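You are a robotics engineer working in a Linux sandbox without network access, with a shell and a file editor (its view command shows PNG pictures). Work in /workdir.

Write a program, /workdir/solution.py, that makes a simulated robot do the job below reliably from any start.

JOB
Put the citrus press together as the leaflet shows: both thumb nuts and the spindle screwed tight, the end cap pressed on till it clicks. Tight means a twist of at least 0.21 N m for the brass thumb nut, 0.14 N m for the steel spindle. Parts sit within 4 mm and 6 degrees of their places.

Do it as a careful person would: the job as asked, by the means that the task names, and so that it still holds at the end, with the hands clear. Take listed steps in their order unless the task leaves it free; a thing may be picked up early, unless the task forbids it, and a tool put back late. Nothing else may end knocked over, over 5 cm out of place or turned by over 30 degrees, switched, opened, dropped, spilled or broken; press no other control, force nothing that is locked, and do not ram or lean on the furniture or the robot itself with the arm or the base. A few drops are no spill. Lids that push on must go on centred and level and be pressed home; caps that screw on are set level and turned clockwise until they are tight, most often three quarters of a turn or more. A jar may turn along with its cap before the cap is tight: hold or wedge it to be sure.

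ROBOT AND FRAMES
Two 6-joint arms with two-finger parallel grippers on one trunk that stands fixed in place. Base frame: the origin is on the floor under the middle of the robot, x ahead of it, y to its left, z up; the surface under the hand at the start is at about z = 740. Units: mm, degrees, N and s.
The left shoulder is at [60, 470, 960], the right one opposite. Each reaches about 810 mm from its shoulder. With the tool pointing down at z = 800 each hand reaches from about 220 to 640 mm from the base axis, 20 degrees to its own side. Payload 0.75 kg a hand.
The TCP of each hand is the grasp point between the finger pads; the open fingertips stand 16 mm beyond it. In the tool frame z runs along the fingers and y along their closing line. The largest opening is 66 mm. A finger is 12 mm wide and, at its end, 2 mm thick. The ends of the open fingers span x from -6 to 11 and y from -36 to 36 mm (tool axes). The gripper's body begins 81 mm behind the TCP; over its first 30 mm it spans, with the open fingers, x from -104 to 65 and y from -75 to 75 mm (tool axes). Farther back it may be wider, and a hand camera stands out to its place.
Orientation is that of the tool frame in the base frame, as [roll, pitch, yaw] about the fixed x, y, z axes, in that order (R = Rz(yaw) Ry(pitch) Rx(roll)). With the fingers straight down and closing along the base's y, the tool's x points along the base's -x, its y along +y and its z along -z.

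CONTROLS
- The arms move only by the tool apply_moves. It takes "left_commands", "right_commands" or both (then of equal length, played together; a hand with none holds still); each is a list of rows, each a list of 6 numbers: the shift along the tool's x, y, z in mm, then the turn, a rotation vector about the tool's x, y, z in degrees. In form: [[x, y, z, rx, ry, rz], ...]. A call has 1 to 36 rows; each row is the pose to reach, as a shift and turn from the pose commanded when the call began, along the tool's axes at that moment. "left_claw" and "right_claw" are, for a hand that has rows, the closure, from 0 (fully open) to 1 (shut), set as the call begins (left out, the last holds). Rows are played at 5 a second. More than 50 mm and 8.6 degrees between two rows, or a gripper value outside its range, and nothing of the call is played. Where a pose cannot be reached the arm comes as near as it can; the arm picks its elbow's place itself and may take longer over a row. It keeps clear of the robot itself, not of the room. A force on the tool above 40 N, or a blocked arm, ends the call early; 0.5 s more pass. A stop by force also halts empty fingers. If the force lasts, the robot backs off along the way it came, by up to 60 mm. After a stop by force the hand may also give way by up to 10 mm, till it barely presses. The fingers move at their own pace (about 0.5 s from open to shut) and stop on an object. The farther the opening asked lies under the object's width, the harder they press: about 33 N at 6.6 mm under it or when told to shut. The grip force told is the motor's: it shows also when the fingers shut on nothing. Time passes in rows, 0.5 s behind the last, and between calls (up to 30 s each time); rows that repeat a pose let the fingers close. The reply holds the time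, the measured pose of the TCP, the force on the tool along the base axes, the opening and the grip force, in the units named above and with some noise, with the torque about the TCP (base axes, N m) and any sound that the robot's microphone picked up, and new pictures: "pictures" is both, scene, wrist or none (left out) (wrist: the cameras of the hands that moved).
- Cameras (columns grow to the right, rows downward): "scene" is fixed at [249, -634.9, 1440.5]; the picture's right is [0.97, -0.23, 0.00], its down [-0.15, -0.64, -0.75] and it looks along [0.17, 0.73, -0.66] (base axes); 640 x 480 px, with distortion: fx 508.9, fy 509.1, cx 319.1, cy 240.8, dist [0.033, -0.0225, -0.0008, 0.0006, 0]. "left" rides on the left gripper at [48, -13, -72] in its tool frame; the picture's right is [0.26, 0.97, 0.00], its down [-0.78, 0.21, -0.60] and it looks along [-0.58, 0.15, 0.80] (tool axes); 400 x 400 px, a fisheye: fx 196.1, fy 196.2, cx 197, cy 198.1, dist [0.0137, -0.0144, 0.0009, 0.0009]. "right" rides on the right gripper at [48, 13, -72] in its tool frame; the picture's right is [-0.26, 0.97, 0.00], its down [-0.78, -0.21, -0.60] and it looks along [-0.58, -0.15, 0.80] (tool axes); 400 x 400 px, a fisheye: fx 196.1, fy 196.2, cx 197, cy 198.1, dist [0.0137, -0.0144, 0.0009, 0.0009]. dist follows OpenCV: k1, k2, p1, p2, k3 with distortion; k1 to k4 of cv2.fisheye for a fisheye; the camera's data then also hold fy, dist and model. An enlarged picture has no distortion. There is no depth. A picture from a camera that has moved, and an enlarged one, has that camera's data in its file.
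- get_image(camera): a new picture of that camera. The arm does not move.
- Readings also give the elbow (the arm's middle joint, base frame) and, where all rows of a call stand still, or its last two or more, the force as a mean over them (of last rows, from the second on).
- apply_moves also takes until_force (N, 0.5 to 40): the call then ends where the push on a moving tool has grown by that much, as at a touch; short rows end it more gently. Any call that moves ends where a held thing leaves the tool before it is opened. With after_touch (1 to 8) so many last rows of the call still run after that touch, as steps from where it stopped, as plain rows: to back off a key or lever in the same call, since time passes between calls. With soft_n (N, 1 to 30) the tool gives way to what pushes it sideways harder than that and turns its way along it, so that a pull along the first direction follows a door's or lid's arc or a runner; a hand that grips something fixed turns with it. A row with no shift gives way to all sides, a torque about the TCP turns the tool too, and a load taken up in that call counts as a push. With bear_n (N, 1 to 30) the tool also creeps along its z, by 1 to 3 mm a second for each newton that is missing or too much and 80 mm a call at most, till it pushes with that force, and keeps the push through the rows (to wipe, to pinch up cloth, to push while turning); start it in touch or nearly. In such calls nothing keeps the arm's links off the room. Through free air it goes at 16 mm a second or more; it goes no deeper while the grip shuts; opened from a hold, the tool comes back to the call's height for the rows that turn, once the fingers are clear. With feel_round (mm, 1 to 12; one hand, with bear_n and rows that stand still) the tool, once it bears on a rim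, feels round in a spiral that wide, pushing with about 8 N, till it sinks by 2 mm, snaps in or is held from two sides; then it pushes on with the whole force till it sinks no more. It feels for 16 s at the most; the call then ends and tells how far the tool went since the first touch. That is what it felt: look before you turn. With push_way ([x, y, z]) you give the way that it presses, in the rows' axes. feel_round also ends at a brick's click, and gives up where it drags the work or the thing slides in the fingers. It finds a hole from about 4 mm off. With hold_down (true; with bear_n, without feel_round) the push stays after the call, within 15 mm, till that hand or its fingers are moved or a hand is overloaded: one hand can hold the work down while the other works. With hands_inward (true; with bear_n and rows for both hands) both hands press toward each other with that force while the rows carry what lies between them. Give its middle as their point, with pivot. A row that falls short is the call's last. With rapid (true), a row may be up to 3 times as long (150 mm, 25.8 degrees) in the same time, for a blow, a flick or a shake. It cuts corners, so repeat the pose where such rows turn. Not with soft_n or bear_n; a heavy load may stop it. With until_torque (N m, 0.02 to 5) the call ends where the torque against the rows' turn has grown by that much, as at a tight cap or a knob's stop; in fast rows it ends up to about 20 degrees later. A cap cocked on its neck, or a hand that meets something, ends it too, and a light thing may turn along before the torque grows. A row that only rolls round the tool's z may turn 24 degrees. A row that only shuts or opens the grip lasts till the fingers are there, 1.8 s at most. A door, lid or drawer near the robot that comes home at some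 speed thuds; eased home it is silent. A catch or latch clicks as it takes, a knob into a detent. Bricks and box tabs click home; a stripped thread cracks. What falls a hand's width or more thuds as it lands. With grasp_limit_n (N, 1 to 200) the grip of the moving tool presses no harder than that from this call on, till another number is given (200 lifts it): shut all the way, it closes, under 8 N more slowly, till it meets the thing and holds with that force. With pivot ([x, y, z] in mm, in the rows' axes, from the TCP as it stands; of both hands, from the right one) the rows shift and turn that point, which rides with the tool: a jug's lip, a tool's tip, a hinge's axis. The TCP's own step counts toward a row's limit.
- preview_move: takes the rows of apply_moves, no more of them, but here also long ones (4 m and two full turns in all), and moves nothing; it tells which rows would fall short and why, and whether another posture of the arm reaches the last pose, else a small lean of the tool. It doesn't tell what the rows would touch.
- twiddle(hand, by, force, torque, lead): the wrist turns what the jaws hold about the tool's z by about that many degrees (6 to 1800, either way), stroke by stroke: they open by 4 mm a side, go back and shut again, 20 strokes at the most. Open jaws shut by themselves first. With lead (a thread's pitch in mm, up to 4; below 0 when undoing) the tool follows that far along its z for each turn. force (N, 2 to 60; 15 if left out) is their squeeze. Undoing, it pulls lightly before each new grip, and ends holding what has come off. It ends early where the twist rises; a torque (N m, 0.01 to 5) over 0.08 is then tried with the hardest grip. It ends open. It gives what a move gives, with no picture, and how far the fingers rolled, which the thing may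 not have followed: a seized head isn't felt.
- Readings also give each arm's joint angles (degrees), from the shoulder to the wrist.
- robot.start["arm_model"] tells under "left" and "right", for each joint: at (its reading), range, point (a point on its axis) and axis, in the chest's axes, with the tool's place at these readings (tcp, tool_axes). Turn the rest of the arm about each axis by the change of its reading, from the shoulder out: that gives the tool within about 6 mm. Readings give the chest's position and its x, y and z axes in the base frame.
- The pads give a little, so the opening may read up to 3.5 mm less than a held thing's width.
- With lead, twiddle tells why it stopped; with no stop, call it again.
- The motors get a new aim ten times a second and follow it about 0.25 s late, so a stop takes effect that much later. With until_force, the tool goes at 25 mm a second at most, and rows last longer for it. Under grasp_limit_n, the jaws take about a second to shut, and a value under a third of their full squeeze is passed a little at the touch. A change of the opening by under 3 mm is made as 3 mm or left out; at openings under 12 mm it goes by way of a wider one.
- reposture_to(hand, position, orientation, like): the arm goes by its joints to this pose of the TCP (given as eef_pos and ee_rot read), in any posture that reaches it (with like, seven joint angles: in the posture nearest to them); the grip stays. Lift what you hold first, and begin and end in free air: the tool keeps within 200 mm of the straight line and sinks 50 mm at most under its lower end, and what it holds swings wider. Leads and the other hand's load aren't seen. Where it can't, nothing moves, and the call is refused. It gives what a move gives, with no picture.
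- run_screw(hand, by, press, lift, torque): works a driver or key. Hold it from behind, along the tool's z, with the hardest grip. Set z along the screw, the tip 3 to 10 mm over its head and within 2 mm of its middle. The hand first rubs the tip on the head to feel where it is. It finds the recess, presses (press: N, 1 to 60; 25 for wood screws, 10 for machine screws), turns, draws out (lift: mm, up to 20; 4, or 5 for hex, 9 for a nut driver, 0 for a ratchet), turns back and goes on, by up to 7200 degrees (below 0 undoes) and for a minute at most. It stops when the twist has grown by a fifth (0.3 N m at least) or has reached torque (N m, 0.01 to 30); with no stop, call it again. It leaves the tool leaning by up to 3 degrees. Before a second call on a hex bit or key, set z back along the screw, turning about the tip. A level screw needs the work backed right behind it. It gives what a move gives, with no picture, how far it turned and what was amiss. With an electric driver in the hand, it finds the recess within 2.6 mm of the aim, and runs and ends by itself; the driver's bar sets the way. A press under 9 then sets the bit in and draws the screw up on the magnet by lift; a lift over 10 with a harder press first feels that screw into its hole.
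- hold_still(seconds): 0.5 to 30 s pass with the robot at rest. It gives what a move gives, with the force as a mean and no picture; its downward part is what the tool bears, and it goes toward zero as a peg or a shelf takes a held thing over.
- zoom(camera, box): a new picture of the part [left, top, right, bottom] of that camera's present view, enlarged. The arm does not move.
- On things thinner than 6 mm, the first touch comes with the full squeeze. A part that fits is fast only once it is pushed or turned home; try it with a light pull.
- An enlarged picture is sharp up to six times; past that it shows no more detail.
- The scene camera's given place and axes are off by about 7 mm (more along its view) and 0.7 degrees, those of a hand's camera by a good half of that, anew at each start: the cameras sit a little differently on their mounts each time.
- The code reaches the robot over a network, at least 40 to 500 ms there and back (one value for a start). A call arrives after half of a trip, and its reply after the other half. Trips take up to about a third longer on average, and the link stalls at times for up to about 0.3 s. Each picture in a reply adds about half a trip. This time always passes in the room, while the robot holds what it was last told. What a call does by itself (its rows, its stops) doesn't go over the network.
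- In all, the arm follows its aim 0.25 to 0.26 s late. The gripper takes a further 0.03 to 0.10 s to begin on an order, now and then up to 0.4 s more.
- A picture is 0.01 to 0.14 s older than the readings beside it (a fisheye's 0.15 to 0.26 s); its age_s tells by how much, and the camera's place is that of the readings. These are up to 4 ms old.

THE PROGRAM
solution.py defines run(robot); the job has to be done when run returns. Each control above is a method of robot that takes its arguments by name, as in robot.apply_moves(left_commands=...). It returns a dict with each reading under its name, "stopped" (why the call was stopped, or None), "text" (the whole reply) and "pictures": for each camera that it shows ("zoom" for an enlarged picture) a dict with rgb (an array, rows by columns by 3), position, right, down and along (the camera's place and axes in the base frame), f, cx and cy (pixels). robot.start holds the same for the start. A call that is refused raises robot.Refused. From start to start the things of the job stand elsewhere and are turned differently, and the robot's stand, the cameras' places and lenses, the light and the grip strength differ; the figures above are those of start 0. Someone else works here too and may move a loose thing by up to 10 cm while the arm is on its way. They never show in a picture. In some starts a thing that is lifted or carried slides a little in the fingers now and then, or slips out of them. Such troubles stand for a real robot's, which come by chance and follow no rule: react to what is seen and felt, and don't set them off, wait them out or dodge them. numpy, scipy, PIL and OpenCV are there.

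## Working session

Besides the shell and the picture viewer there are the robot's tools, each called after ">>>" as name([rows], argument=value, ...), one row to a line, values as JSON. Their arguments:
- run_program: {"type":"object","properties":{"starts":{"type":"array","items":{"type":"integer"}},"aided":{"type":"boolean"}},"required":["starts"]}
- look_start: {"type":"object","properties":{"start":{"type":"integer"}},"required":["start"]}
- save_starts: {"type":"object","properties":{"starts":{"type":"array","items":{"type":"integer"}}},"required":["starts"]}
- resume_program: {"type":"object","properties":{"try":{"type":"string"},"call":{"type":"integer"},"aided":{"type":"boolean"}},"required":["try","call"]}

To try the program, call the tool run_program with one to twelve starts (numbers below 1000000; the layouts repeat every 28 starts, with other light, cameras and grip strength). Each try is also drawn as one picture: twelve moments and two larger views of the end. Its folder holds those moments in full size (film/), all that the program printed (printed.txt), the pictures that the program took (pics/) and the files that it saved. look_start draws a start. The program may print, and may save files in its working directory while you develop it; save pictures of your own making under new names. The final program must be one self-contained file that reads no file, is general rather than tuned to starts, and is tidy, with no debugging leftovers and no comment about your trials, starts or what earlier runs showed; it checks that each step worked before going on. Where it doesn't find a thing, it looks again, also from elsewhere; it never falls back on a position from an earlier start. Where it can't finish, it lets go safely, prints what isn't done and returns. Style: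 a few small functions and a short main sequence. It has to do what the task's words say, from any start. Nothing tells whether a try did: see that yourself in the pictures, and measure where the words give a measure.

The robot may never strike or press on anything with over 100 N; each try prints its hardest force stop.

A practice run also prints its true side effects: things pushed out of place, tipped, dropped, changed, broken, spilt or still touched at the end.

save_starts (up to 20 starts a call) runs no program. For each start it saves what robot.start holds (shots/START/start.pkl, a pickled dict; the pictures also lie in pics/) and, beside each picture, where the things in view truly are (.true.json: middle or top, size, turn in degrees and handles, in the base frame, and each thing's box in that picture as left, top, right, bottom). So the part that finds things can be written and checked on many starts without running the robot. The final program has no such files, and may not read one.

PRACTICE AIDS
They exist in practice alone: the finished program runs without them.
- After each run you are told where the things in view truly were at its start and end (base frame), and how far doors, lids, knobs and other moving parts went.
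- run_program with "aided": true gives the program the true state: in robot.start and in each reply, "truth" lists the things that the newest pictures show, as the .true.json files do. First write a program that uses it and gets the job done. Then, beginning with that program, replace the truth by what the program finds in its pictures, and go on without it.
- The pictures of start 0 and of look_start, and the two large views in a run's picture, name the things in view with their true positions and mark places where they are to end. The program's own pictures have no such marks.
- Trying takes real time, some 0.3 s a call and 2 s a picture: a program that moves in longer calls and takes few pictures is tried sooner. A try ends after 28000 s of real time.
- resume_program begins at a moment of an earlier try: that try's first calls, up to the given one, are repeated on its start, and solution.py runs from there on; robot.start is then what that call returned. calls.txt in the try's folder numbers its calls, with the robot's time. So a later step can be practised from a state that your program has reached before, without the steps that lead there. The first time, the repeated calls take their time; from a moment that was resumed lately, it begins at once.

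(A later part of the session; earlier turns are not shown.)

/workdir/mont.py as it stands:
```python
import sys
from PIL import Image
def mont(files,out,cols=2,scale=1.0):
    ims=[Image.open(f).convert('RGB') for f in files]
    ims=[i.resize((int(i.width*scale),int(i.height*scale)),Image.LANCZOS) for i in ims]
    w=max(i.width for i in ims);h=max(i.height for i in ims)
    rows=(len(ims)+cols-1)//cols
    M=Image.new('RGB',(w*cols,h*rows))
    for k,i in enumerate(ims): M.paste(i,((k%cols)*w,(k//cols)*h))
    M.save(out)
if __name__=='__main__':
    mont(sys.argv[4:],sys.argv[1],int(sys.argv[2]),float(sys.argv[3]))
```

```bash
cd /workdir; cat dev/replay.py; python3 mont.py /tmp/m.png 7 0.55 runs/021_start19/pics/*zoom.png
```

```text
import json
def replies(run):
    "yields (n, control, reply or picture)"
    log=[l for l in pickle.load(open(f'{run}/log.pkl','rb'))];k=0;files=iter(sorted(glob.glob(f'{run}/pics/*_zoom.json'),key=lambda f:int(f.split('/')[-1].split('_')[0])))
    for line in open(f'{run}/calls.txt'):
        n,_,_,c=line.split()[:4];n=int(n)
        if c=='zoom':
            f=next(files);p=json.load(open(f));p['rgb']=cv2.imread(f[:-4]+'png')[...,::-1];yield n,c,p
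        elif k<len(log): yield n,c,log[k][3];k+=1
def views_of(run,w,upto=10**9):
    for n,c,r in replies(run):
        if n>upto: break
        if c=='zoom':
            a=min(w.arms,key=lambda a:norm((tool_at(a.side,a.reading)@a.given_mount)[:3,3]-r['position']))
            a.stand(a.reading,camera_pose(r)@inv(a.given_mount));v=View(r,a);v.n=n;yield a,v
        else:
            for a in w.arms: a.read(r)
class Replay:
    "plays back a run's replies whatever is asked"
    class Refused(Exception): pass
    def __init__(s,run,start=None):
        s.start=start or pickle.load(open(f'/workdir/shots/{int(run.split("start")[-1].split("_")[0])}/start.pkl','rb'));s.it=replies(run)
    def __getattr__(s,c):
        def f(**k):
            n,got,r=next(s.it)
            if got!=c: raise SystemExit(f'replay diverged at {n}: asked {c}, recorded {got}')
            return {'pictures':{'zoom':r}} if c=='zoom' else r
        return f
```

View /tmp/m.png

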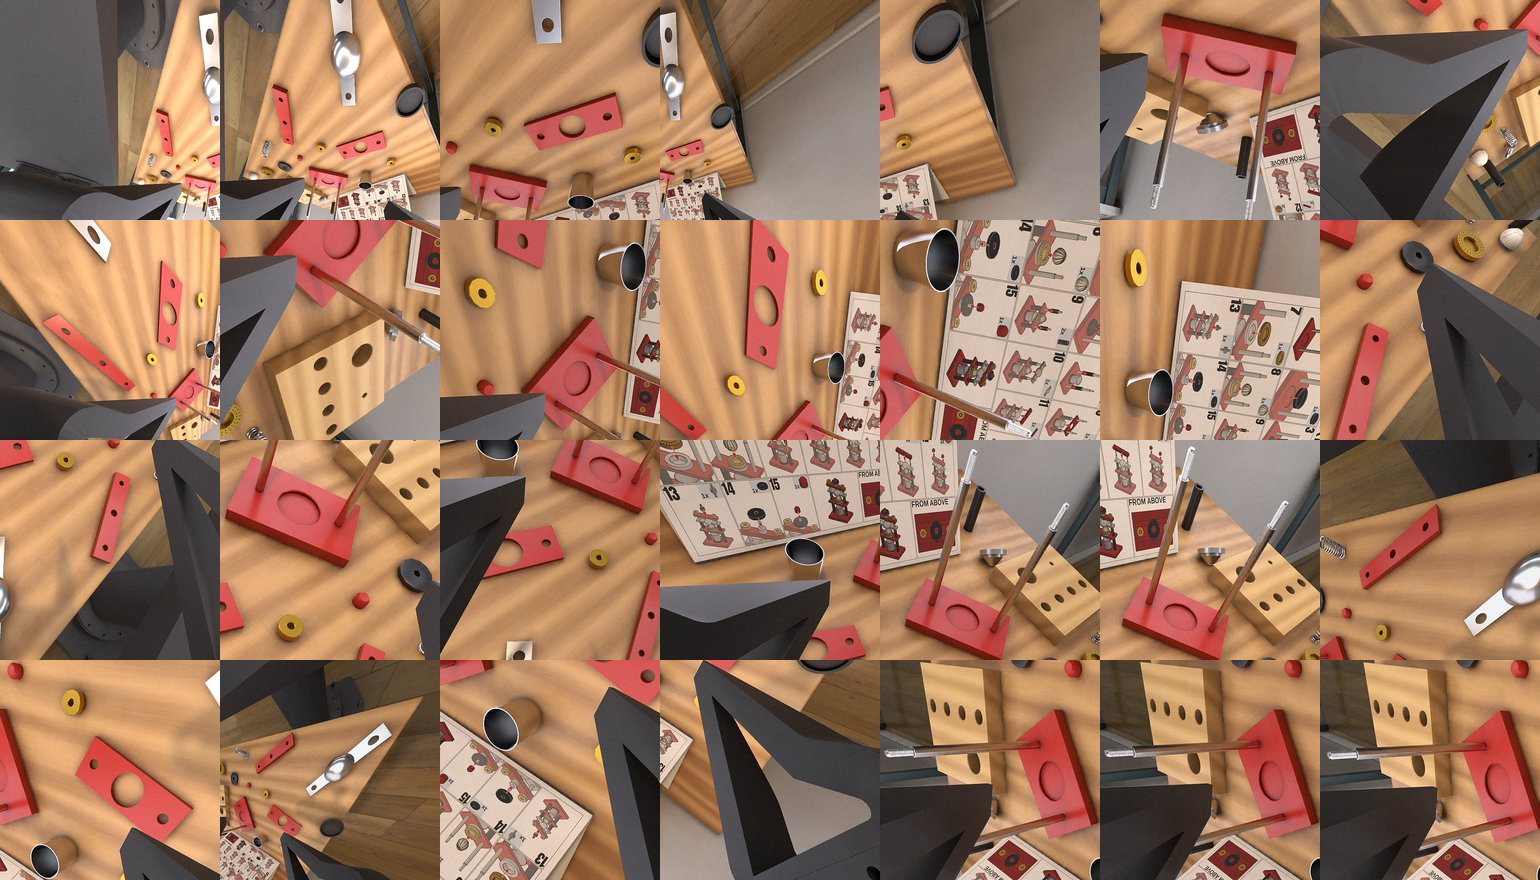

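```bash
cd /workdir; ls; ls src dev; wc -l src/*.py dev/*.py; cat mk.sh; ls runs | tail -30
```

```text
dev
mk.sh
mont.py
pics
runs
shots
solution.py
src
start0
tab.py
v
dev:
calib.py
dbg.py
e1.py
e2.py
e3.py
e4.py
e5.py
ed.py
exp.py
j1.py
kin.py
lib.py
models.py
pfit.py
plot.py
replay.py
s1.py
s2.py
s3.py
s4.py
s5.py
show.py
t1.py
t2.py
t3.py
t4.py
t5.py
t6.py
t7.py
trace.py
u1.py
u10.py
u2.py
u3.py
u4.py
u5.py
u6.py
u7.py
u8.py
u9.py
vis.py
x1.py
x2.py
x3.py
x4.py
x5.py
x6.py
x7.py

src:
a_geometry.py
b_shapes.py
c_parts.py
d_robot.py
e_belief.py
f_pictures.py
g_arm.py
h_search.py
i_world.py
j_ways.py
k_survey.py
l_grasps.py
m_skills.py
n_tow.py
o_fitting.py
q_main.py
   118 src/a_geometry.py
   131 src/b_shapes.py
    79 src/c_parts.py
   102 src/d_robot.py
   132 src/e_belief.py
   231 src/f_pictures.py
   153 src/g_arm.py
   140 src/h_search.py
    68 src/i_world.py
    79 src/j_ways.py
   114 src/k_survey.py
   131 src/l_grasps.py
   126 src/m_skills.py
   121 src/n_tow.py
    86 src/o_fitting.py
    61 src/q_main.py
    32 dev/calib.py
    76 dev/dbg.py
    21 dev/e1.py
    36 dev/e2.py
    13 dev/e3.py
    29 dev/e4.py
    36 dev/e5.py
     4 dev/ed.py
    43 dev/exp.py
     7 dev/j1.py
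    34 dev/kin.py
    14 dev/lib.py
    39 dev/models.py
    26 dev/pfit.py
    13 dev/plot.py
    28 dev/replay.py
    27 dev/s1.py
    17 dev/s2.py
    30 dev/s3.py
     5 dev/s4.py
    12 dev/s5.py
    22 dev/show.py
     5 dev/t1.py
    19 dev/t2.py
    47 dev/t3.py
    29 dev/t4.py
    27 dev/t5.py
    10 dev/t6.py
     6 dev/t7.py
    30 dev/trace.py
    39 dev/u1.py
     8 dev/u10.py
    16 dev/u2.py
    17 dev/u3.py
    34 dev/u4.py
    13 dev/u5.py
    13 dev/u6.py
     8 dev/u7.py
    12 dev/u8.py
    37 dev/u9.py
   130 dev/vis.py
     9 dev/x1.py
    55 dev/x2.py
    19 dev/x3.py
    24 dev/x4.py
    10 dev/x5.py
    32 dev/x6.py
    11 dev/x7.py
  3096 total
#!/bin/bash
# mk.sh [dev files]: builds solution.py
cd /workdir
if [ $# = 0 ]; then cat src/[a-z]_*.py > solution.py; else cat src/[a-z]_*.py dev/show.py dev/dbg.py "$@" > solution.py; fi
python3 -c "exec(open('solution.py').read())" && wc -l solution.py
006_start2
007_start1
008_start3
008_start8
009_start1
010_start1
011_start3
012_start1
012_start15
013_start1
014_start10
014_start11
014_start17
014_start19
014_start3
014_start4
014_start5
014_start8
015_start1
016_start1
017_start1
017_start17
017_start19
018_start19
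019_start19
020_start1
020_start17
020_start19
021_start1
021_start19
```

```bash
cd /workdir; cat src/a_geometry.py src/b_shapes.py src/c_parts.py
```

```text
"""Put the citrus press together.

Every part has a shape model whose edges are fitted to the pictures. One Kalman filter
holds the parts' poses together with the errors of the joints and cameras, so each look
also calibrates the robot. Grasps and ways are checked against the same models.
Units are mm and degrees; a pose is a 4 x 4 matrix; a twist is a shift and a rotation
vector along a pose's own axes.
"""
import contextlib
import functools
import itertools
import operator
from collections import namedtuple

import cv2
import numpy as np
from scipy.ndimage import maximum_filter
from scipy.spatial import ConvexHull
from scipy.spatial.transform import Rotation

TABLE = 740.0
UP = np.array([0.0, 0.0, 1.0])


class Trouble(Exception):
    """A step did not work."""


# ---------------------------------------------------------------- geometry

norm, first = np.linalg.norm, operator.itemgetter(0)


def unit(v):
    return v / np.maximum(norm(v, axis=-1, keepdims=True), 1e-9)


def pose(shift=(0, 0, 0), turn=(0, 0, 0)):
    T = np.eye(4)
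    T[:3, :3] = cv2.Rodrigues(np.radians(np.asarray(turn, float)))[0]
    T[:3, 3] = shift
    return T


def about(axis, angle):
    """A turn about the x, y or z axis."""
    i, j = {"x": (1, 2), "y": (2, 0), "z": (0, 1)}[axis]
    T = np.eye(4)
    T[i, i] = T[j, j] = np.cos(np.radians(angle))
    T[j, i] = np.sin(np.radians(angle))
    T[i, j] = -T[j, i]
    return T


def shift(x=0, y=0, z=0):
    T = np.eye(4)
    T[:3, 3] = x, y, z
    return T


def inv(T):
    out = np.eye(4)
    out[:3, :3] = T[:3, :3].T
    out[:3, 3] = -T[:3, 3] @ T[:3, :3]
    return out


def carry(T, points):
    return np.asarray(points) @ T[:3, :3].T + T[:3, 3]


def twist(A, B):
    """The twist that takes pose A to pose B."""
    D = inv(A) @ B
    return np.r_[D[:3, 3], np.degrees(Rotation.from_matrix(D[:3, :3]).as_rotvec())]


def moved(T, by):
    return T @ pose(by[:3], by[3:])


def transfer(T):
    """Maps a frame's twist to that of a frame fixed to it at T."""
    R = T[:3, :3].T
    return np.block([[R, np.radians(R @ np.cross(np.eye(3), T[:3, 3]).T)], [np.zeros((3, 3)), R]])


def angle(a, b):
    return np.degrees(np.arccos(np.clip(unit(a) @ unit(b), -1, 1)))


def heading(v):
    return np.degrees(np.arctan2(v[1], v[0]))


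def leaning(place, yaw=0, tilt=0, spin=0):
    """A tool pose whose fingers lean from straight down toward the heading yaw."""
    return shift(*place) @ about("z", yaw) @ about("y", 180 - tilt) @ about("z", spin)


def pointing(place, target, spin=0):
    way = np.subtract(target, place)
    return leaning(place, heading(way), angle(way, -UP), spin)


def spread(mm, degrees):
    """Covariance of a twist; each argument is one number or three."""
    return np.diag(np.r_[np.broadcast_to(mm, 3), np.broadcast_to(degrees, 3)] ** 2.0)


def grid(*axes):
    return np.stack(np.meshgrid(*axes, indexing="ij"), -1).reshape(-1, len(axes))


def ramp(x, zero, one):
    return np.clip((x - zero) / (one - zero), 0, 1)


# ---------------------------------------------------------------- shapes
# Edges are rows of a point and its tangent; a skin is points all over the surface.

RAY_STEPS = np.r_[np.arange(0.8, 8, 0.8), np.arange(8, 60, 2.0), np.arange(60, 260, 4.0)]


def segment(a, b, step):
    way = np.subtract(b, a)
    count = int(norm(way) / step + 0.5)
    share = (np.arange(count)[:, None] + 0.5) / max(count, 1)
    return np.c_[a + share * way, np.tile(unit(way), (count, 1))]


def circle(x, radius, z, step, y=0):
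    count = max(12, int(2 * np.pi * radius / step))
    a = (np.arange(count) + 0.5) * 2 * np.pi / count
    c, s = np.cos(a), np.sin(a)
    return np.c_[x + radius * c, y + radius * s, np.full(count, z), -s, c, np.zeros(count)]


class Solid:
    def hides(self, points, eye):
        way = eye - points
        far = norm(way, axis=1, keepdims=True)
        steps = np.minimum(RAY_STEPS, far)[..., None]
        return self.holds(points[:, None] + steps * (way / far)[:, None]).any(1)


class Lathe(Solid):
    """A turned solid: a closed (radius, height) outline about an upright axis at x."""

    def __init__(self, outline, x=0):
        self.x, self.outline = x, np.array(outline, float)
        self.sides = np.roll(self.outline, -1, 0) - self.outline
        self.normals = unit(self.sides[:, ::-1] * [1, -1])
        self.sharp = (self.normals * np.roll(self.normals, 1, 0)).sum(1) < 0.82
        self.bottom = self.outline[:, 1].min() - 1
        cells = (self.outline - [0, self.bottom]) * 4
        section = np.zeros(cells.max(0)[::-1].astype(int) + 5, np.uint8)
        cv2.fillPoly(section, [np.int32(np.round(cells * 16))], 1, shift=4)
        self.section = cv2.erode(section, np.ones((3, 3))) > 0

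    def holds(self, points):
        rows, columns = self.section.shape
        r = np.hypot(points[..., 0] - self.x, points[..., 1]) * 4 + 0.5
        z = (points[..., 2] - self.bottom) * 4 + 0.5
        return self.section[np.clip(z, 0, rows - 1).astype(int), np.minimum(r, columns - 1).astype(int)]

    def skin(self, step):
        spots = [corner + share * side for corner, side in zip(self.outline, self.sides)
                 for share in np.arange(0, 0.99, 1 / np.ceil(norm(side) / step))]
        return np.vstack([circle(self.x, r, z, step)[:, :3] for r, z in spots])

    def edges(self, eye, step):
        eye = eye - [self.x, 0, 0]
        far, rows = np.hypot(*eye[:2]), []
        for k, ((r, z), (dr, dz), (nr, nz)) in enumerate(zip(self.outline, self.sides, self.normals)):
            if r > 0:
                ring = circle(self.x, r, z, step)
                outward = ring[:, 4] * eye[0] - ring[:, 3] * eye[1] - r
                one, other = (n[0] * outward + n[1] * (eye[2] - z) > 0 for n in self.normals[[k - 1, k]])
                rows.append(ring[one | other if self.sharp[k] else one ^ other])
            grazing = nr * r - nz * (eye[2] - z)
            if abs(grazing) < nr * far:
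                for a in np.radians(heading(eye)) + np.array([-1, 1]) * np.arccos(grazing / (nr * far)):
                    c, s = np.cos(a), np.sin(a)
                    start = np.array([self.x + r * c, r * s, z])
                    rows.append(segment(start, start + [dr * c, dr * s, dz], step))
        return np.vstack(rows)


def tube(inner, outer, length):
    return Lathe([(inner, 0), (outer, 0), (outer, length), (inner, length)])


class Slab(Solid):
    """A block lying on z = 0, with holes (x, y, radius, height of the floor)."""

    def __init__(self, length, width, height, holes):
        self.size, self.holes = np.array([length / 2, width / 2, height]), holes

    def holds(self, points):
        x, y, z = np.moveaxis(points, -1, 0)
        inside = (abs(x) < self.size[0] - 0.2) & (abs(y) < self.size[1] - 0.2)
        inside &= (z > 0.2) & (z < self.size[2] - 0.2)
        for hx, hy, radius, floor in self.holes:
            inside &= (np.hypot(x - hx, y - hy) > radius + 0.2) | (z < floor - 0.2)
        return inside

    def skin(self, step):
        low = self.size * [-1, -1, 0]
        points = grid(*[np.linspace(a, b, int((b - a) / step) + 2) for a, b in zip(low, self.size)])
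        points = points[((points == low) | (points == self.size)).any(1)]
        return points[self.holds(np.clip(points, low + 1, self.size - 1))]

    def edges(self, eye, step):
        corners = grid([-1, 1], [-1, 1], [0, 1]) * self.size
        rows = [segment(a, b, step) for a, b in itertools.combinations(corners, 2) if (a != b).sum() == 1]
        rows += [circle(x, r, z, step / 1.5, y) for x, y, r, floor in self.holes for z in (floor, self.size[2])]
        return np.vstack(rows)


class Hull:
    """A convex solid round the given corners."""

    def __init__(self, corners):
        self.corners = np.array(corners, float)
        self.planes = np.unique(ConvexHull(self.corners).equations.round(5), axis=0)
        self.middle = (self.corners.min(0) + self.corners.max(0)) / 2
        self.radius = norm(self.corners - self.middle, axis=1).max()

    def skin(self):
        return np.vstack([np.linspace(a, b, int(norm(a - b) / 20) + 2)
                          for a, b in itertools.combinations(self.corners, 2)])

    def beyond(self, points):
        return points @ self.planes[:, :-1].T + self.planes[:, -1]

    def hides(self, points, eye):
        near, far = self.beyond(points), self.beyond(eye)
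        crossing = near / np.where(abs(near - far) < 1e-9, 1e-9, near - far)
        enters = np.where(near > 0, np.where(far > 0, 2, crossing), 0).max(1)
        leaves = np.where((far > 0) & (near <= 0), crossing, 1).min(1)
        return (enters < leaves) & (far.max() > 3)


def box(xs, ys, zs):
    return Hull(grid(xs, ys, zs))


# ---------------------------------------------------------------- the parts

COLUMN = 58.0  # from the base's middle to each column
TIP = 235.0  # height of the columns
RACK_HOLES = [(-30, y, 11.8, 5) for y in (-81, -27, 27, 81)] + [(50, 50, 22.8, 5), (50, -50, 6.3, 5)]


class Kind:
    """Shape and colour of a part. Its origin is the middle of its underside as assembled."""

    def __init__(self, name, colour, solids, count=1, symmetry=0, reversible=False):
        self.name, self.colour, self.solids, self.count = name, colour, solids, count
        self.symmetry = symmetry  # the turn after which it looks the same; 0 for a round part
        self.reversible = reversible  # whether it is the same upside down
        self.skin = np.vstack([solid.skin(5) for solid in solids])
        self.outlines = [skin[ConvexHull(skin).vertices] for skin in (solid.skin(8) for solid in solids)]
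        low, high = self.skin.min(0), self.skin.max(0)
        self.bounds = box(*np.c_[low, high])
        self.height, self.radius = high[2], norm(self.skin[:, :2], axis=1).max()

    def rests(self):
        """The poses in which it may lie on z = 0, its middle over the origin; the upright one first."""
        if self.symmetry:
            return [np.eye(4)]
        outline = np.vstack([self.solids[0].outline * [sign, 1] for sign in (1, -1)])
        hull, centre, rests = ConvexHull(outline), [0, self.skin[:, 2].mean()], [np.eye(4)]
        for (a, b), (nr, nz, offset) in zip(outline[hull.simplices], hull.equations):
            steady = norm(a - b) > -0.45 * (centre[1] * nz + offset) and 0 < (centre - a) @ (b - a) < (b - a) @ (b - a)
            if steady and nr > -1e-6 and -0.99 < nz < 1.01 - 0.1 * self.reversible:
                T = shift(z=-offset) @ about("y", 90 + heading((nr, nz)))
                rests.append(shift(-carry(T, self.bounds.middle)[0]) @ T)
        return sorted(rests, key=lambda T: -T[2, 2])

    def holds(self, points):
        return np.any([solid.holds(points) for solid in self.solids], 0)

    def hides(self, points, eye):
        hidden = self.bounds.hides(points, eye)
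        hidden[hidden] = np.any([solid.hides(points[hidden], eye) for solid in self.solids], 0)
        return hidden

    def edges(self, eye, step):
        rows = np.vstack([solid.edges(eye, step) for solid in self.solids])
        return rows[~np.any([solid.hides(rows[:, :3], eye) for solid in self.solids], 0)]


def bar(width, height, hole, middle_hole=None):
    holes = [(-COLUMN, 0, hole, 0), (COLUMN, 0, hole, 0)]
    return Slab(152, width, height, holes + ([(0, 0, middle_hole, 0)] if middle_hole else []))


def column(x):
    return Lathe([(0, 20), (6, 20), (6, 206.5), (4, 206.5), (4, 234), (3, TIP), (0, TIP)], x)


BASE = Kind("base", "red", [Slab(170, 110, 20, [(0, 0, 29.8, 15)]), column(-COLUMN), column(COLUMN)], symmetry=180)
RACK = Kind("rack", "pine", [Slab(200, 210, 35, RACK_HOLES)], symmetry=360)
DISH = Kind("drip dish", "black", [Lathe([(0, 0), (29, 0), (29, 14), (25.4, 14), (25.4, 3), (0, 3)])])
BEAKER = Kind("beaker", "steel", [Lathe([(0, 0), (22.5, 0), (28, 60), (26.6, 60), (21.2, 2), (0, 2)])])
SLEEVE = Kind("sleeve", "black", [tube(6.6, 11, 85)], count=2, reversible=True)
BRACKET = Kind("bracket", "red", [bar(58, 8, 6.8, 22.2)], symmetry=180)
CONE = Kind("juice cone", "steel", [
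    Lathe([(4, 0), (7, 0), (20, 19.5), (29, 19.5), (29, 29), (19.3, 29), (18.3, 28), (18.3, 21)])])
SIEVE = Kind("pip sieve", "brass", [
    Lathe([(0, 0), (17, 0), (17, 7), (27, 7), (27, 16), (15.6, 16), (15.6, 9), (0, 9)])])
REAMER = Kind("reamer", "white", [
    Lathe([(0, 0), (14, 0), (14, 6), (18, 6), (18, 11), (16.5, 19), (13.5, 26), (9, 31.5), (3.5, 35), (0, 35)])])
SPRING = Kind("spring", "steel", [tube(8, 9.8, 55)], count=2, reversible=True)
PLATE = Kind("press plate", "steel", [
    bar(30, 8, 6.8), Lathe([(0, 0), (28, 0), (28, 4), (27, 10), (20, 16.5), (11, 21), (0, 22)])], symmetry=180)
BRIDGE = Kind("bridge", "red", [bar(30, 14, 4.5, 5.5)], symmetry=180)
NUT = Kind("thumb nut", "brass", [Lathe([(4.2, 0), (9, 0), (9, 5.5), (14.7, 5.5), (14.7, 15), (4.2, 15)])], count=2)
SPINDLE = Kind("spindle", "steel", [
    Lathe([(0, 0), (4.8, 0), (4.8, 27.5), (13, 27.5), (13, 43), (5, 43), (5, 67), (0, 67)])])
WHEEL = Kind("handwheel", "black", [tube(5.5, 27.4, 11.5)], reversible=True)
CAP = Kind("end cap", "red", [Lathe([(5, 0), (10, 0), (10, 13), (7, 17), (0, 17), (0, 12), (5, 12)])])
LOOSE = [RACK, BRACKET, BRIDGE, PLATE, WHEEL, DISH, SIEVE, BEAKER, CONE, REAMER, SLEEVE, NUT, CAP, SPRING, SPINDLE]
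```

```bash
cd /workdir; cat src/d_robot.py src/e_belief.py src/f_pictures.py
```

```text
# ---------------------------------------------------------------- the robot's build
# Joints: waist, shoulder, elbow, forearm roll, wrist, hand roll.

SIDES = {"left": 1, "right": -1}
UPPER_ARM, ELBOW_BEND, FOREARM, HAND = 305.85, 11.23, 300.0, 199.7
JOINT_RANGE = np.array([[-175, -104, 2, -175, -105, -175], [175, 70, 178, 175, 126, 175]])
JOINT_AXES = [2, 1, 1, 2, 1, 2]
OPEN = 66.0
FINGERTIP = 16.0
PAD = shift(2, 0, 11)  # where the fingers hold a small thing
ARM_HULLS = {1: box((-35, 35), (-30, 30), (0, 320)), 2: box((-28, 28), (-38, 38), (-30, 300)),
             4: box((-25, 25), (-30, 30), (-20, 70))}
PLATFORM = box((-250, 200), (-620, 620), (780, 835))


def shoulder(side):
    return np.array([60.0, 470.0 * side, 960.0])


def links(side, q):
    """The frames of the six joints and of the tool."""
    frames = [shift(*shoulder(side)) @ about("z", q[0])]
    for length, axis, turn in ((0, "y", q[1] + ELBOW_BEND), (UPPER_ARM, "y", q[2] - ELBOW_BEND),
                               (FOREARM, "z", q[3]), (0, "y", q[4]), (0, "z", q[5]), (HAND, "z", 0)):
        frames.append(frames[-1] @ shift(z=length) @ about(axis, turn))
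    return frames


def tool_at(side, q):
    return links(side, q)[-1]


def jacobian(side, q):
    """The tool's twist for a degree of each joint."""
    *frames, tool = links(side, q)
    return np.array([transfer(inv(F) @ tool)[:, 3 + axis] for F, axis in zip(frames, JOINT_AXES)]).T


def postures(side, T):
    """Both sets of joint angles, elbow up, that put the tool at T, or as near as the arm is long."""
    wrist = T[:3, 3] - HAND * T[:3, 2] - shoulder(side)
    bend = np.arccos(np.clip((wrist @ wrist - UPPER_ARM ** 2 - FOREARM ** 2) / (2 * UPPER_ARM * FOREARM), -1, 1))
    raised = angle(wrist, UP) - np.degrees(np.arctan2(FOREARM * np.sin(bend), UPPER_ARM + FOREARM * np.cos(bend)))
    R = inv(about("z", heading(wrist)) @ about("y", raised + np.degrees(bend))) @ T
    q = np.array([heading(wrist), raised - ELBOW_BEND, np.degrees(bend) + ELBOW_BEND,
                  heading(R[:2, 2]), angle(R[:3, 2], UP), heading([-R[2, 0], R[2, 1]])])
    flipped = np.r_[q[:3], q[3] % 360 - 180, -q[4], q[5] % 360 - 180]
    return [q, flipped]


def weight_on_joints(q):
    """Roughly the torque of the arm's own weight on the shoulder and the elbow, in N m."""
    elbow, wrist, tool = (links(1, np.r_[0, q[1:]])[k][0, 3] - 60 for k in (2, 3, 6))
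    beyond = 1.1 * wrist + 0.35 * tool
    return 9.81e-3 * np.array([0, beyond + 0.82 * elbow, beyond - 1.45 * elbow, 0, 0, 0])


def ease(q):
    """How far the joints are from their stops, from a stretched elbow and from a straight wrist."""
    return min(*(q - JOINT_RANGE[0]), *(JOINT_RANGE[1] - q), q[2] - ELBOW_BEND - 10, abs(q[4]))


def straight(side, q, T, step=15):
    """Joint angles along the straight way from q to the tool pose T; None if the arm cannot go it."""
    start, path = tool_at(side, q), [q]
    way = twist(start, T)
    count = int(max(norm(way[:3]) / step, norm(way[3:]) / 4)) + 1
    for k in range(count):
        path.append(min(postures(side, moved(start, way * (k + 1) / count)), key=lambda q: norm(q - path[-1])))
    smooth = abs(np.diff(path, axis=0)).max() < 15 + step / 2
    return path[1:] if smooth and min(map(ease, path[1:])) > -6 else None


def sweep(side, route):
    """Joint angles, a row apart, along straight legs between sets of joint angles."""
    path = []
    for start, end in itertools.pairwise(route):
        speeds = np.array([jacobian(side, q) @ (end - start) for q in np.linspace(start, end, 5)])
        rows = max(norm(speeds[:, :3], axis=1).max() / 32, norm(speeds[:, 3:], axis=1).max() / 6, abs(end - start).max() / 9)
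        path += list(np.linspace(start, end, int(rows) + 2)[1:])
    return path


def finger(sign, gap):
    sections = (((-3, 11), (0, 2), FINGERTIP), ((-24, 32), (3, 22), -48), ((-16, 20), (3, 24), -82))
    return Hull([(x, sign * (gap / 2 + y), z) for xs, ys, z in sections for x in xs for y in ys])


@functools.cache
def gripper(side, gap):
    """The hand as convex pieces in the tool's frame: two fingers, rail, motor, lever and camera."""
    lever = [(x, y, z) for x, z in ((-104, -96), (-111, -128), (-62, -118), (-30, -125), (-30, -150)) for y in (-25, 25)]
    return [finger(1, gap), finger(-1, gap), box((-16, 20), (-75, 75), (-104, -81)),
            box((-32, 30), (-28, 28), (-165, -95)), Hull(lever), box((20, 68), (-side * 27, -side), (-92, -68))]


def arm_pieces(side, q, gap):
    """The whole arm as (pose, hull) pairs, the hand's first."""
    frames = links(side, q)
    return [(frames[6], hull) for hull in gripper(side, round(gap))] + [(frames[k], ARM_HULLS[k]) for k in ARM_HULLS]


# ---------------------------------------------------------------- what is known

class Node:
    """A pose relative to a parent node, or to the room, whose error the belief tracks."""

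    def __init__(self, local=np.eye(4), parent=None):
        self.local, self.parent = local, parent

    @property
    def pose(self):
        return self.parent.pose @ self.local if self.parent else self.local

    def slopes(self):
        """How the pose's twist follows from the errors of the nodes: {node: 6 x 6}."""
        return {**(chain(transfer(self.local), self.parent.slopes()) if self.parent else {}), self: np.eye(6)}

    def correct(self, by):
        self.local = moved(self.local, by)


class Thing(Node):
    def __init__(self, kind):
        super().__init__()
        self.kind = kind

    @property
    def middle(self):
        return carry(self.pose, self.kind.bounds.middle)


class JointErrors:
    def __init__(self):
        self.value = np.zeros(6)

    def correct(self, by):
        self.value = self.value + by


class Stance(Node):
    """The true tool pose for one reading: the joints are off by a fixed amount and give under weight."""

    def __init__(self, arm, reading):
        super().__init__()
        self.arm, self.reading, self.weight, self.looked = arm, reading, weight_on_joints(reading), False

    @property
    def joints(self):
        return self.reading + self.arm.offsets.value + self.arm.give.value * self.weight

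    @property
    def pose(self):
        return tool_at(self.arm.side, self.joints) @ self.local

    def slopes(self):
        J = jacobian(self.arm.side, self.joints)
        return {self.arm.offsets: J, self.arm.give: J * self.weight, self: np.eye(6)}


def about_point(noise, T):
    """The noise of a node's twist, given as that of a frame at T on the node."""
    return transfer(inv(T)) @ noise @ transfer(inv(T)).T


def chain(matrix, slopes):
    return {node: matrix @ slope for node, slope in slopes.items()}


def relative(frame, node):
    """The pose of node as seen from frame, and its slopes."""
    T = inv(frame.pose) @ node.pose
    slopes = chain(-transfer(T), frame.slopes())
    for other, slope in node.slopes().items():
        slopes[other] = slopes.get(other, 0) + slope
    return T, slopes


class Belief:
    """An extended Kalman filter over nodes with six unknowns each."""

    def __init__(self):
        self.nodes, self.cov = [], np.zeros((0, 0))

    def rows(self, slopes):
        return np.hstack([slopes.get(node, np.zeros((6, 6))) for node in self.nodes] + [np.zeros((6, 0))])

    def doubt(self, slopes):
        J = self.rows(slopes)
        return J @ self.cov @ J.T

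    def define(self, node, noise, slopes=None):
        """Gives node a new error: a blend of present errors, plus noise."""
        J = self.rows(slopes or {})
        cross = J @ self.cov
        self.cov = np.block([[self.cov, cross.T], [cross, cross @ J.T + noise]])
        self.nodes.append(node)
        if self.nodes.count(node) > 1:
            self.forget(node)
        return node

    def forget(self, node):
        k = self.nodes.index(node)
        block = slice(6 * k, 6 * k + 6)
        self.cov = np.delete(np.delete(self.cov, block, 0), block, 1)
        del self.nodes[k]

    def loosen(self, node, noise):
        self.define(node, noise, {node: np.eye(6)})

    def attach(self, node, parent, noise):
        """Leaves node where it is, but lets it ride on parent from now on."""
        node.local, slopes = relative(parent, node)
        node.parent = parent
        self.define(node, noise, slopes)

    def measure(self, frame, node, seen, weight, pull=0):
        """Takes in that node is at the pose seen from frame. weight is that pose's inverse
        covariance, pull the slope that the evidence still has there."""
        total = np.zeros(len(self.cov))
        for _ in range(4):
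            T, slopes = relative(frame, node)
            J = self.rows(slopes)
            gain = self.cov @ J.T @ np.linalg.inv(np.eye(6) + weight @ J @ self.cov @ J.T)
            change = gain @ (weight @ (twist(T, seen) + J @ total) + pull) - total
            total += change
            for each, by in zip(self.nodes, change.reshape(-1, 6)):
                each.correct(by)
            if abs(change).max() < 0.3:
                break
        self.cov = self.cov - gain @ weight @ J @ self.cov
        self.cov = (self.cov + self.cov.T) / 2


# ---------------------------------------------------------------- pictures

def camera_pose(picture):
    axes = np.array([picture["right"], picture["down"], picture["along"]]).T
    return pose(picture["position"], np.degrees(Rotation.from_matrix(axes).as_rotvec()))


def whole_view_pixels(picture, points):
    """Where points in a camera's frame lie in its whole fisheye picture."""
    across = np.hypot(points[:, 0], points[:, 1]) + 1e-9
    off = np.minimum(np.arctan2(across, points[:, 2]), 1.3)
    return points[:, :2] * (picture["f"] * off / across)[:, None] + [picture["cx"], picture["cy"]]


def tints(rgb):
    """Per pixel: red and blue against green, and brightness, as logarithms."""
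    r, g, b = np.moveaxis(np.float32(rgb) + 8, -1, 0)
    return np.log(np.stack([r / g, b / g, (r + g + b) / 3], -1))


def wood_tint(images):
    pixels = np.vstack([tints(image[::3, ::3]).reshape(-1, 3) for image in images])
    red, blue, _ = pixels.T
    wood = pixels[(red - blue > 0.3) & (abs(red + 0.7 * blue) < 0.2)]
    return np.median(wood[wood[:, 2] > np.percentile(wood[:, 2], 30)], 0)


def likeness(colour, tint):
    """From 0 to 1: how well tints, taken relative to the table's, go with a part's colour."""
    red, blue, bright = np.moveaxis(tint, -1, 0)
    redness = red + 0.7 * blue
    grey = ramp(blue - red, 0.18, 0.4) * ramp(abs(redness), 0.25, 0.15)
    return {"red": ramp(redness, 0.12, 0.28),
            "brass": ramp(-redness, 0.09, 0.2),
            "pine": ramp(0.2 * bright - redness, -0.03, 0.12) * ramp(blue - red, 0.45, 0.3),
            "black": np.maximum(grey * ramp(bright, 0, -0.4), ramp(bright, -0.8, -1.1) * ramp(redness, 0.25, 0.15)),
            "white": ramp(blue - red, 0.15, 0.35) * ramp(bright, -0.3, 0),
            "steel": grey}[colour]


class Camera:
    """A hand's camera at one moment."""

    def __init__(self, arm):
        self.arm, self.stance = arm, arm.stances[-1]

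    @property
    def pose(self):
        return self.stance.pose @ self.arm.mount.local

    def slopes(self):
        return {**chain(transfer(self.arm.mount.local), self.stance.slopes()), self.arm.mount: np.eye(6)}


class View:
    """An enlarged picture, the camera that took it, and how the arms stood at that time."""

    def __init__(self, picture, arm):
        self.camera, self.arms = Camera(arm), [(each.stances[-1], each.gap) for each in (arm, arm.other)]
        self.camera.stance.looked = True
        self.focal, self.centre = picture["f"], np.array([picture["cx"], picture["cy"]])
        self.size = np.array(np.shape(picture["rgb"])[1::-1])
        self.image = cv2.GaussianBlur(np.uint8(picture["rgb"]), (0, 0), 0.8)
        self.level, self.colours = np.float16(cv2.GaussianBlur(self.image.mean(2), (0, 0), 2.5) + 30), {}

    def robot_pieces(self):
        pieces = [piece for stance, gap in self.arms for piece in arm_pieces(stance.arm.side, stance.joints, gap)]
        return pieces + [(np.eye(4), PLATFORM)]

    def project(self, points):
        return points[..., :2] / np.maximum(points[..., 2:], 1) * self.focal + self.centre

    def shows(self, pixels):
        return ((pixels > 3) & (pixels < self.size - 4)).all(-1)

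    def off_middle(self, point):
        return norm(self.project(carry(inv(self.camera.pose), point)) / self.size - 0.5)

    def trace(self, T, edges):
        """Pixels and normals of the edges of a part at T in the camera's frame."""
        pixels = self.project(carry(T, edges[:, :3]))
        along = unit(self.project(carry(T, edges[:, :3] + 0.2 * edges[:, 3:])) - pixels)
        return pixels, along[:, ::-1] * [1, -1]

    def ridges(self):
        """For eight directions, how much more of an edge lies at each pixel than round about."""
        gx, gy = (cv2.Sobel(self.image, cv2.CV_32F, *d) / (4 * self.level[..., None]) for d in ((1, 0), (0, 1)))
        xx, xy, yy = (gx * gx).sum(2), (gx * gy).sum(2), (gy * gy).sum(2)
        total, maps = xx + yy + 1e-6, []
        for a in np.arange(8, dtype=np.float32) * np.float32(np.pi / 8):
            share = (np.cos(a) ** 2 * xx + np.sin(2 * a) * xy + np.sin(a) ** 2 * yy) / total
            ridge = cv2.blur(cv2.dilate(total / (total + 0.02) * np.square(share * share), None), (3, 3))
            maps.append(np.int8(127 * (ridge - cv2.blur(ridge, (31, 31)))))
        return np.array(maps)

    def edginess(self, pixels, normals):
        direction = np.round(np.arctan2(normals[:, 1], normals[:, 0]) * 8 / np.pi).astype(int) % 8
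        x, y = np.moveaxis(np.clip(pixels + 0.5, 0, self.size - 1).astype(int), -1, 0)
        return self.ridges[direction, y, x] / 127

    def snap(self, pixels, normals, reach):
        """How far along each normal the nearest strong edge lies, and how strong it is."""
        offsets = np.arange(-reach - 1, reach + 1.01, 0.5)
        lines = pixels[:, None] + offsets[:, None] * normals[:, None]
        aside = normals[:, None, ::-1] * [1.5, -1.5]
        image = np.float32(self.image)
        profile = sum(cv2.remap(image, np.float32(lines + k * aside), None, cv2.INTER_LINEAR,
                                borderMode=cv2.BORDER_REPLICATE) for k in (-1, 0, 1)) / 3
        x, y = pixels.astype(int).T
        rise = norm(profile[:, 4:] - profile[:, :-4], axis=2) / self.level[y, x, None]
        before, here, after, offsets = rise[:, :-2], rise[:, 1:-1], rise[:, 2:], offsets[3:-3]
        merit = ((here >= before) & (here > after)) * np.minimum(here, 0.6) * np.exp(-(offsets / reach) ** 2)
        best = np.arange(len(pixels)), merit.argmax(1)
        a, b, c, found = before[best], here[best], after[best], merit[best] > 0
        return offsets[best[1]] + found * 0.25 * (a - c) / np.minimum(a - 2 * b + c, -1e-6), found * ramp(b, 0.04, 0.24)

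    def visible(self, points, others):
        """Which of these points of the room are neither behind the robot nor behind the other things."""
        eye, free = self.camera.pose[:3, 3], np.ones(len(points), bool)
        for T, shape in self.robot_pieces() + [(thing.pose, thing.kind) for thing in others]:
            back = inv(T)
            free[free] = ~shape.hides(carry(back, points[free]), carry(back, eye))
        return free

    def outlook(self):
        """A picture of how steeply the camera looks down on the table, past the robot."""
        C, (columns, rows) = self.camera.pose, (np.arange(4, n, 8) for n in self.size)
        rays = unit(grid(columns - self.centre[0], rows - self.centre[1], [self.focal])) @ C[:3, :3].T
        steep = np.maximum(-rays[:, 2], 0.01)
        clear = self.visible(C[:3, 3] + rays * ((C[2, 3] - TABLE) / steep)[:, None], [])
        return cv2.erode(np.float32(clear * steep ** 2).reshape(len(columns), -1).T, None)

    def colour(self, name):
        """A picture of how much each place has that colour."""
        if name not in self.colours:
            self.colours[name] = np.uint8(255 * likeness(name, tints(self.image[::2, ::2]) - self.camera.arm.wood))
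        return self.colours[name] / np.float32(255)

    def uncovered(self, things):
        """A half-size picture of the outlook, without where these things show."""
        picture = cv2.resize(self.outlook, self.size // 2)
        for thing in things:
            for points in thing.kind.outlines:
                points = carry(inv(self.camera.pose) @ thing.pose, points)
                if points[:, 2].min() > 10:
                    outline = cv2.convexHull(np.int32(self.project(points) / 2))
                    cv2.polylines(cv2.fillConvexPoly(picture, outline, 0), [outline], True, 0, 3)
        return picture

    def edges_of(self, kind, T, others, gap=4):
        """The edges that a part at T in the camera's frame shows, about gap pixels apart."""
        edges = kind.edges(inv(T)[:3, 3], max(0.4, gap * max(T[2, 3], 40) / self.focal))
        edges = edges[self.shows(self.project(carry(T, edges[:, :3])))]
        return edges[self.visible(carry(self.camera.pose @ T, edges[:, :3]), others)]

    def pixel_slopes(self, T, points):
        """For each point of a part at T: its pixel's motion for the part's twist, 2 x 6."""
        steps = [self.project(carry(moved(T, step), points)) for step in np.eye(6) * 0.01]
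        return (np.stack(steps, -1) - self.project(carry(T, points))[..., None]) * 100


Sighting = namedtuple("Sighting", "pose weight pull found count surprise")


def slide(view, edges, T, doubt):
    """The twist that moves the edges, within the doubt, to where the picture has most like them.
    It tries shifts in the picture, and the one other motion that changes their shape most."""
    edges, root = edges[::1 + len(edges) // 130], np.linalg.cholesky(doubt)
    J = view.pixel_slopes(T, edges[:, :3])
    warps = np.einsum("ni,nij->nj", view.trace(T, edges)[1], J - J.mean(0)) @ root
    _, sizes, ways = np.linalg.svd(warps / np.sqrt(len(edges)), full_matrices=False)
    way, count, J = root @ ways[0], min(int(sizes[0]), 10), J.mean(0)
    doubt = doubt - np.outer(way, way) * (1 - 1 / (1 + count) ** 2)
    scatter = J @ doubt @ J.T + np.eye(2)
    reach = min(int(3 * np.sqrt(scatter.diagonal().max())), 45)
    offsets = grid(*[np.arange(-reach, reach + 1, 1 + reach // 15)] * 2)
    unlikely = ((offsets @ np.linalg.inv(scatter)) * offsets).sum(1)
    offsets, unlikely, tried = offsets[unlikely < 10], unlikely[unlikely < 10], []
    for amount in np.arange(-count, count + 1) * 2.5 / (count + 0.5):
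        pixels, normals = view.trace(moved(T, amount * way), edges)
        merit = view.edginess(pixels + offsets[:, None], normals).mean(1) - 0.005 * (unlikely + amount ** 2)
        tried.append((merit.max(), amount * way + doubt @ J.T @ np.linalg.solve(scatter, offsets[merit.argmax()])))
    return max(tried, key=first)[1]


def fit_from(start, view, kind, expected, doubt, others):
    edges = view.edges_of(kind, moved(expected, start), others)
    if len(edges) < 15:
        return None
    by, prior = start + slide(view, edges, moved(expected, start), doubt), np.linalg.inv(doubt)
    for step, reach in enumerate((5, 4, 3, 2, 2)):
        T = moved(expected, by)
        edges = view.edges_of(kind, T, others) if step in (0, 3) else edges
        edges = edges[view.shows(view.project(carry(T, edges[:, :3])))]
        if len(edges) < 15:
            return None
        pixels, normals = view.trace(T, edges)
        misses, strength = view.snap(pixels, normals, reach)
        J, change = np.einsum("ni,nij->nj", normals, view.pixel_slopes(T, edges[:, :3])), np.zeros(6)
        for width in np.array([0.6, 0.4, 0.3, 0.3]) * reach:
            weights = strength / (1 + ((misses - J @ change) / width) ** 2) ** 2
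            weight = J.T @ (J * weights[:, None])
            change = np.linalg.solve(weight + prior, J.T @ (weights * misses) - prior @ by)
        by = by + change
    sight = inv(T)[:3, 3] - kind.bounds.middle
    blur = 0.08 + 0.3 * norm(sight) / view.focal
    slack = spread(blur, 0.08 + 20 * blur / kind.bounds.radius)
    slack[:3, :3] += (0.003 + blur / kind.radius) ** 2 * np.outer(sight, sight)
    slack = about_point(slack, shift(*kind.bounds.middle))
    found = (strength * (abs(misses - J @ change) < 1)).mean()
    soften = np.linalg.inv(np.eye(6) + weight @ slack)
    return Sighting(moved(expected, by), soften @ weight, soften @ prior @ by, found, len(edges), np.sqrt(by @ prior @ by))


def fit(view, kind, expected, doubt, others, tries=0):
    """Fits a part's edges to the picture, with so many more tries if the fit is poor. Gives its pose in
    the camera's frame, with the share of its edges that were found; or None where too little of it shows."""
    best, chance = fit_from(np.zeros(6), view, kind, expected, doubt, others), np.random.default_rng(0)
    for k in range(tries):
        if best is None or best.found > 0.75:
            break
        start = np.linalg.cholesky(doubt) @ chance.normal(size=6)
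        again = fit_from(0.7 * start if k % 2 else twist(expected, best.pose) + 0.1 * k ** 0.5 * start,
                         view, kind, expected, doubt, others)
        if again and again.count > 0.7 * best.count and again.found - 0.02 * again.surprise > best.found - 0.02 * best.surprise:
            best = again
    return best
```

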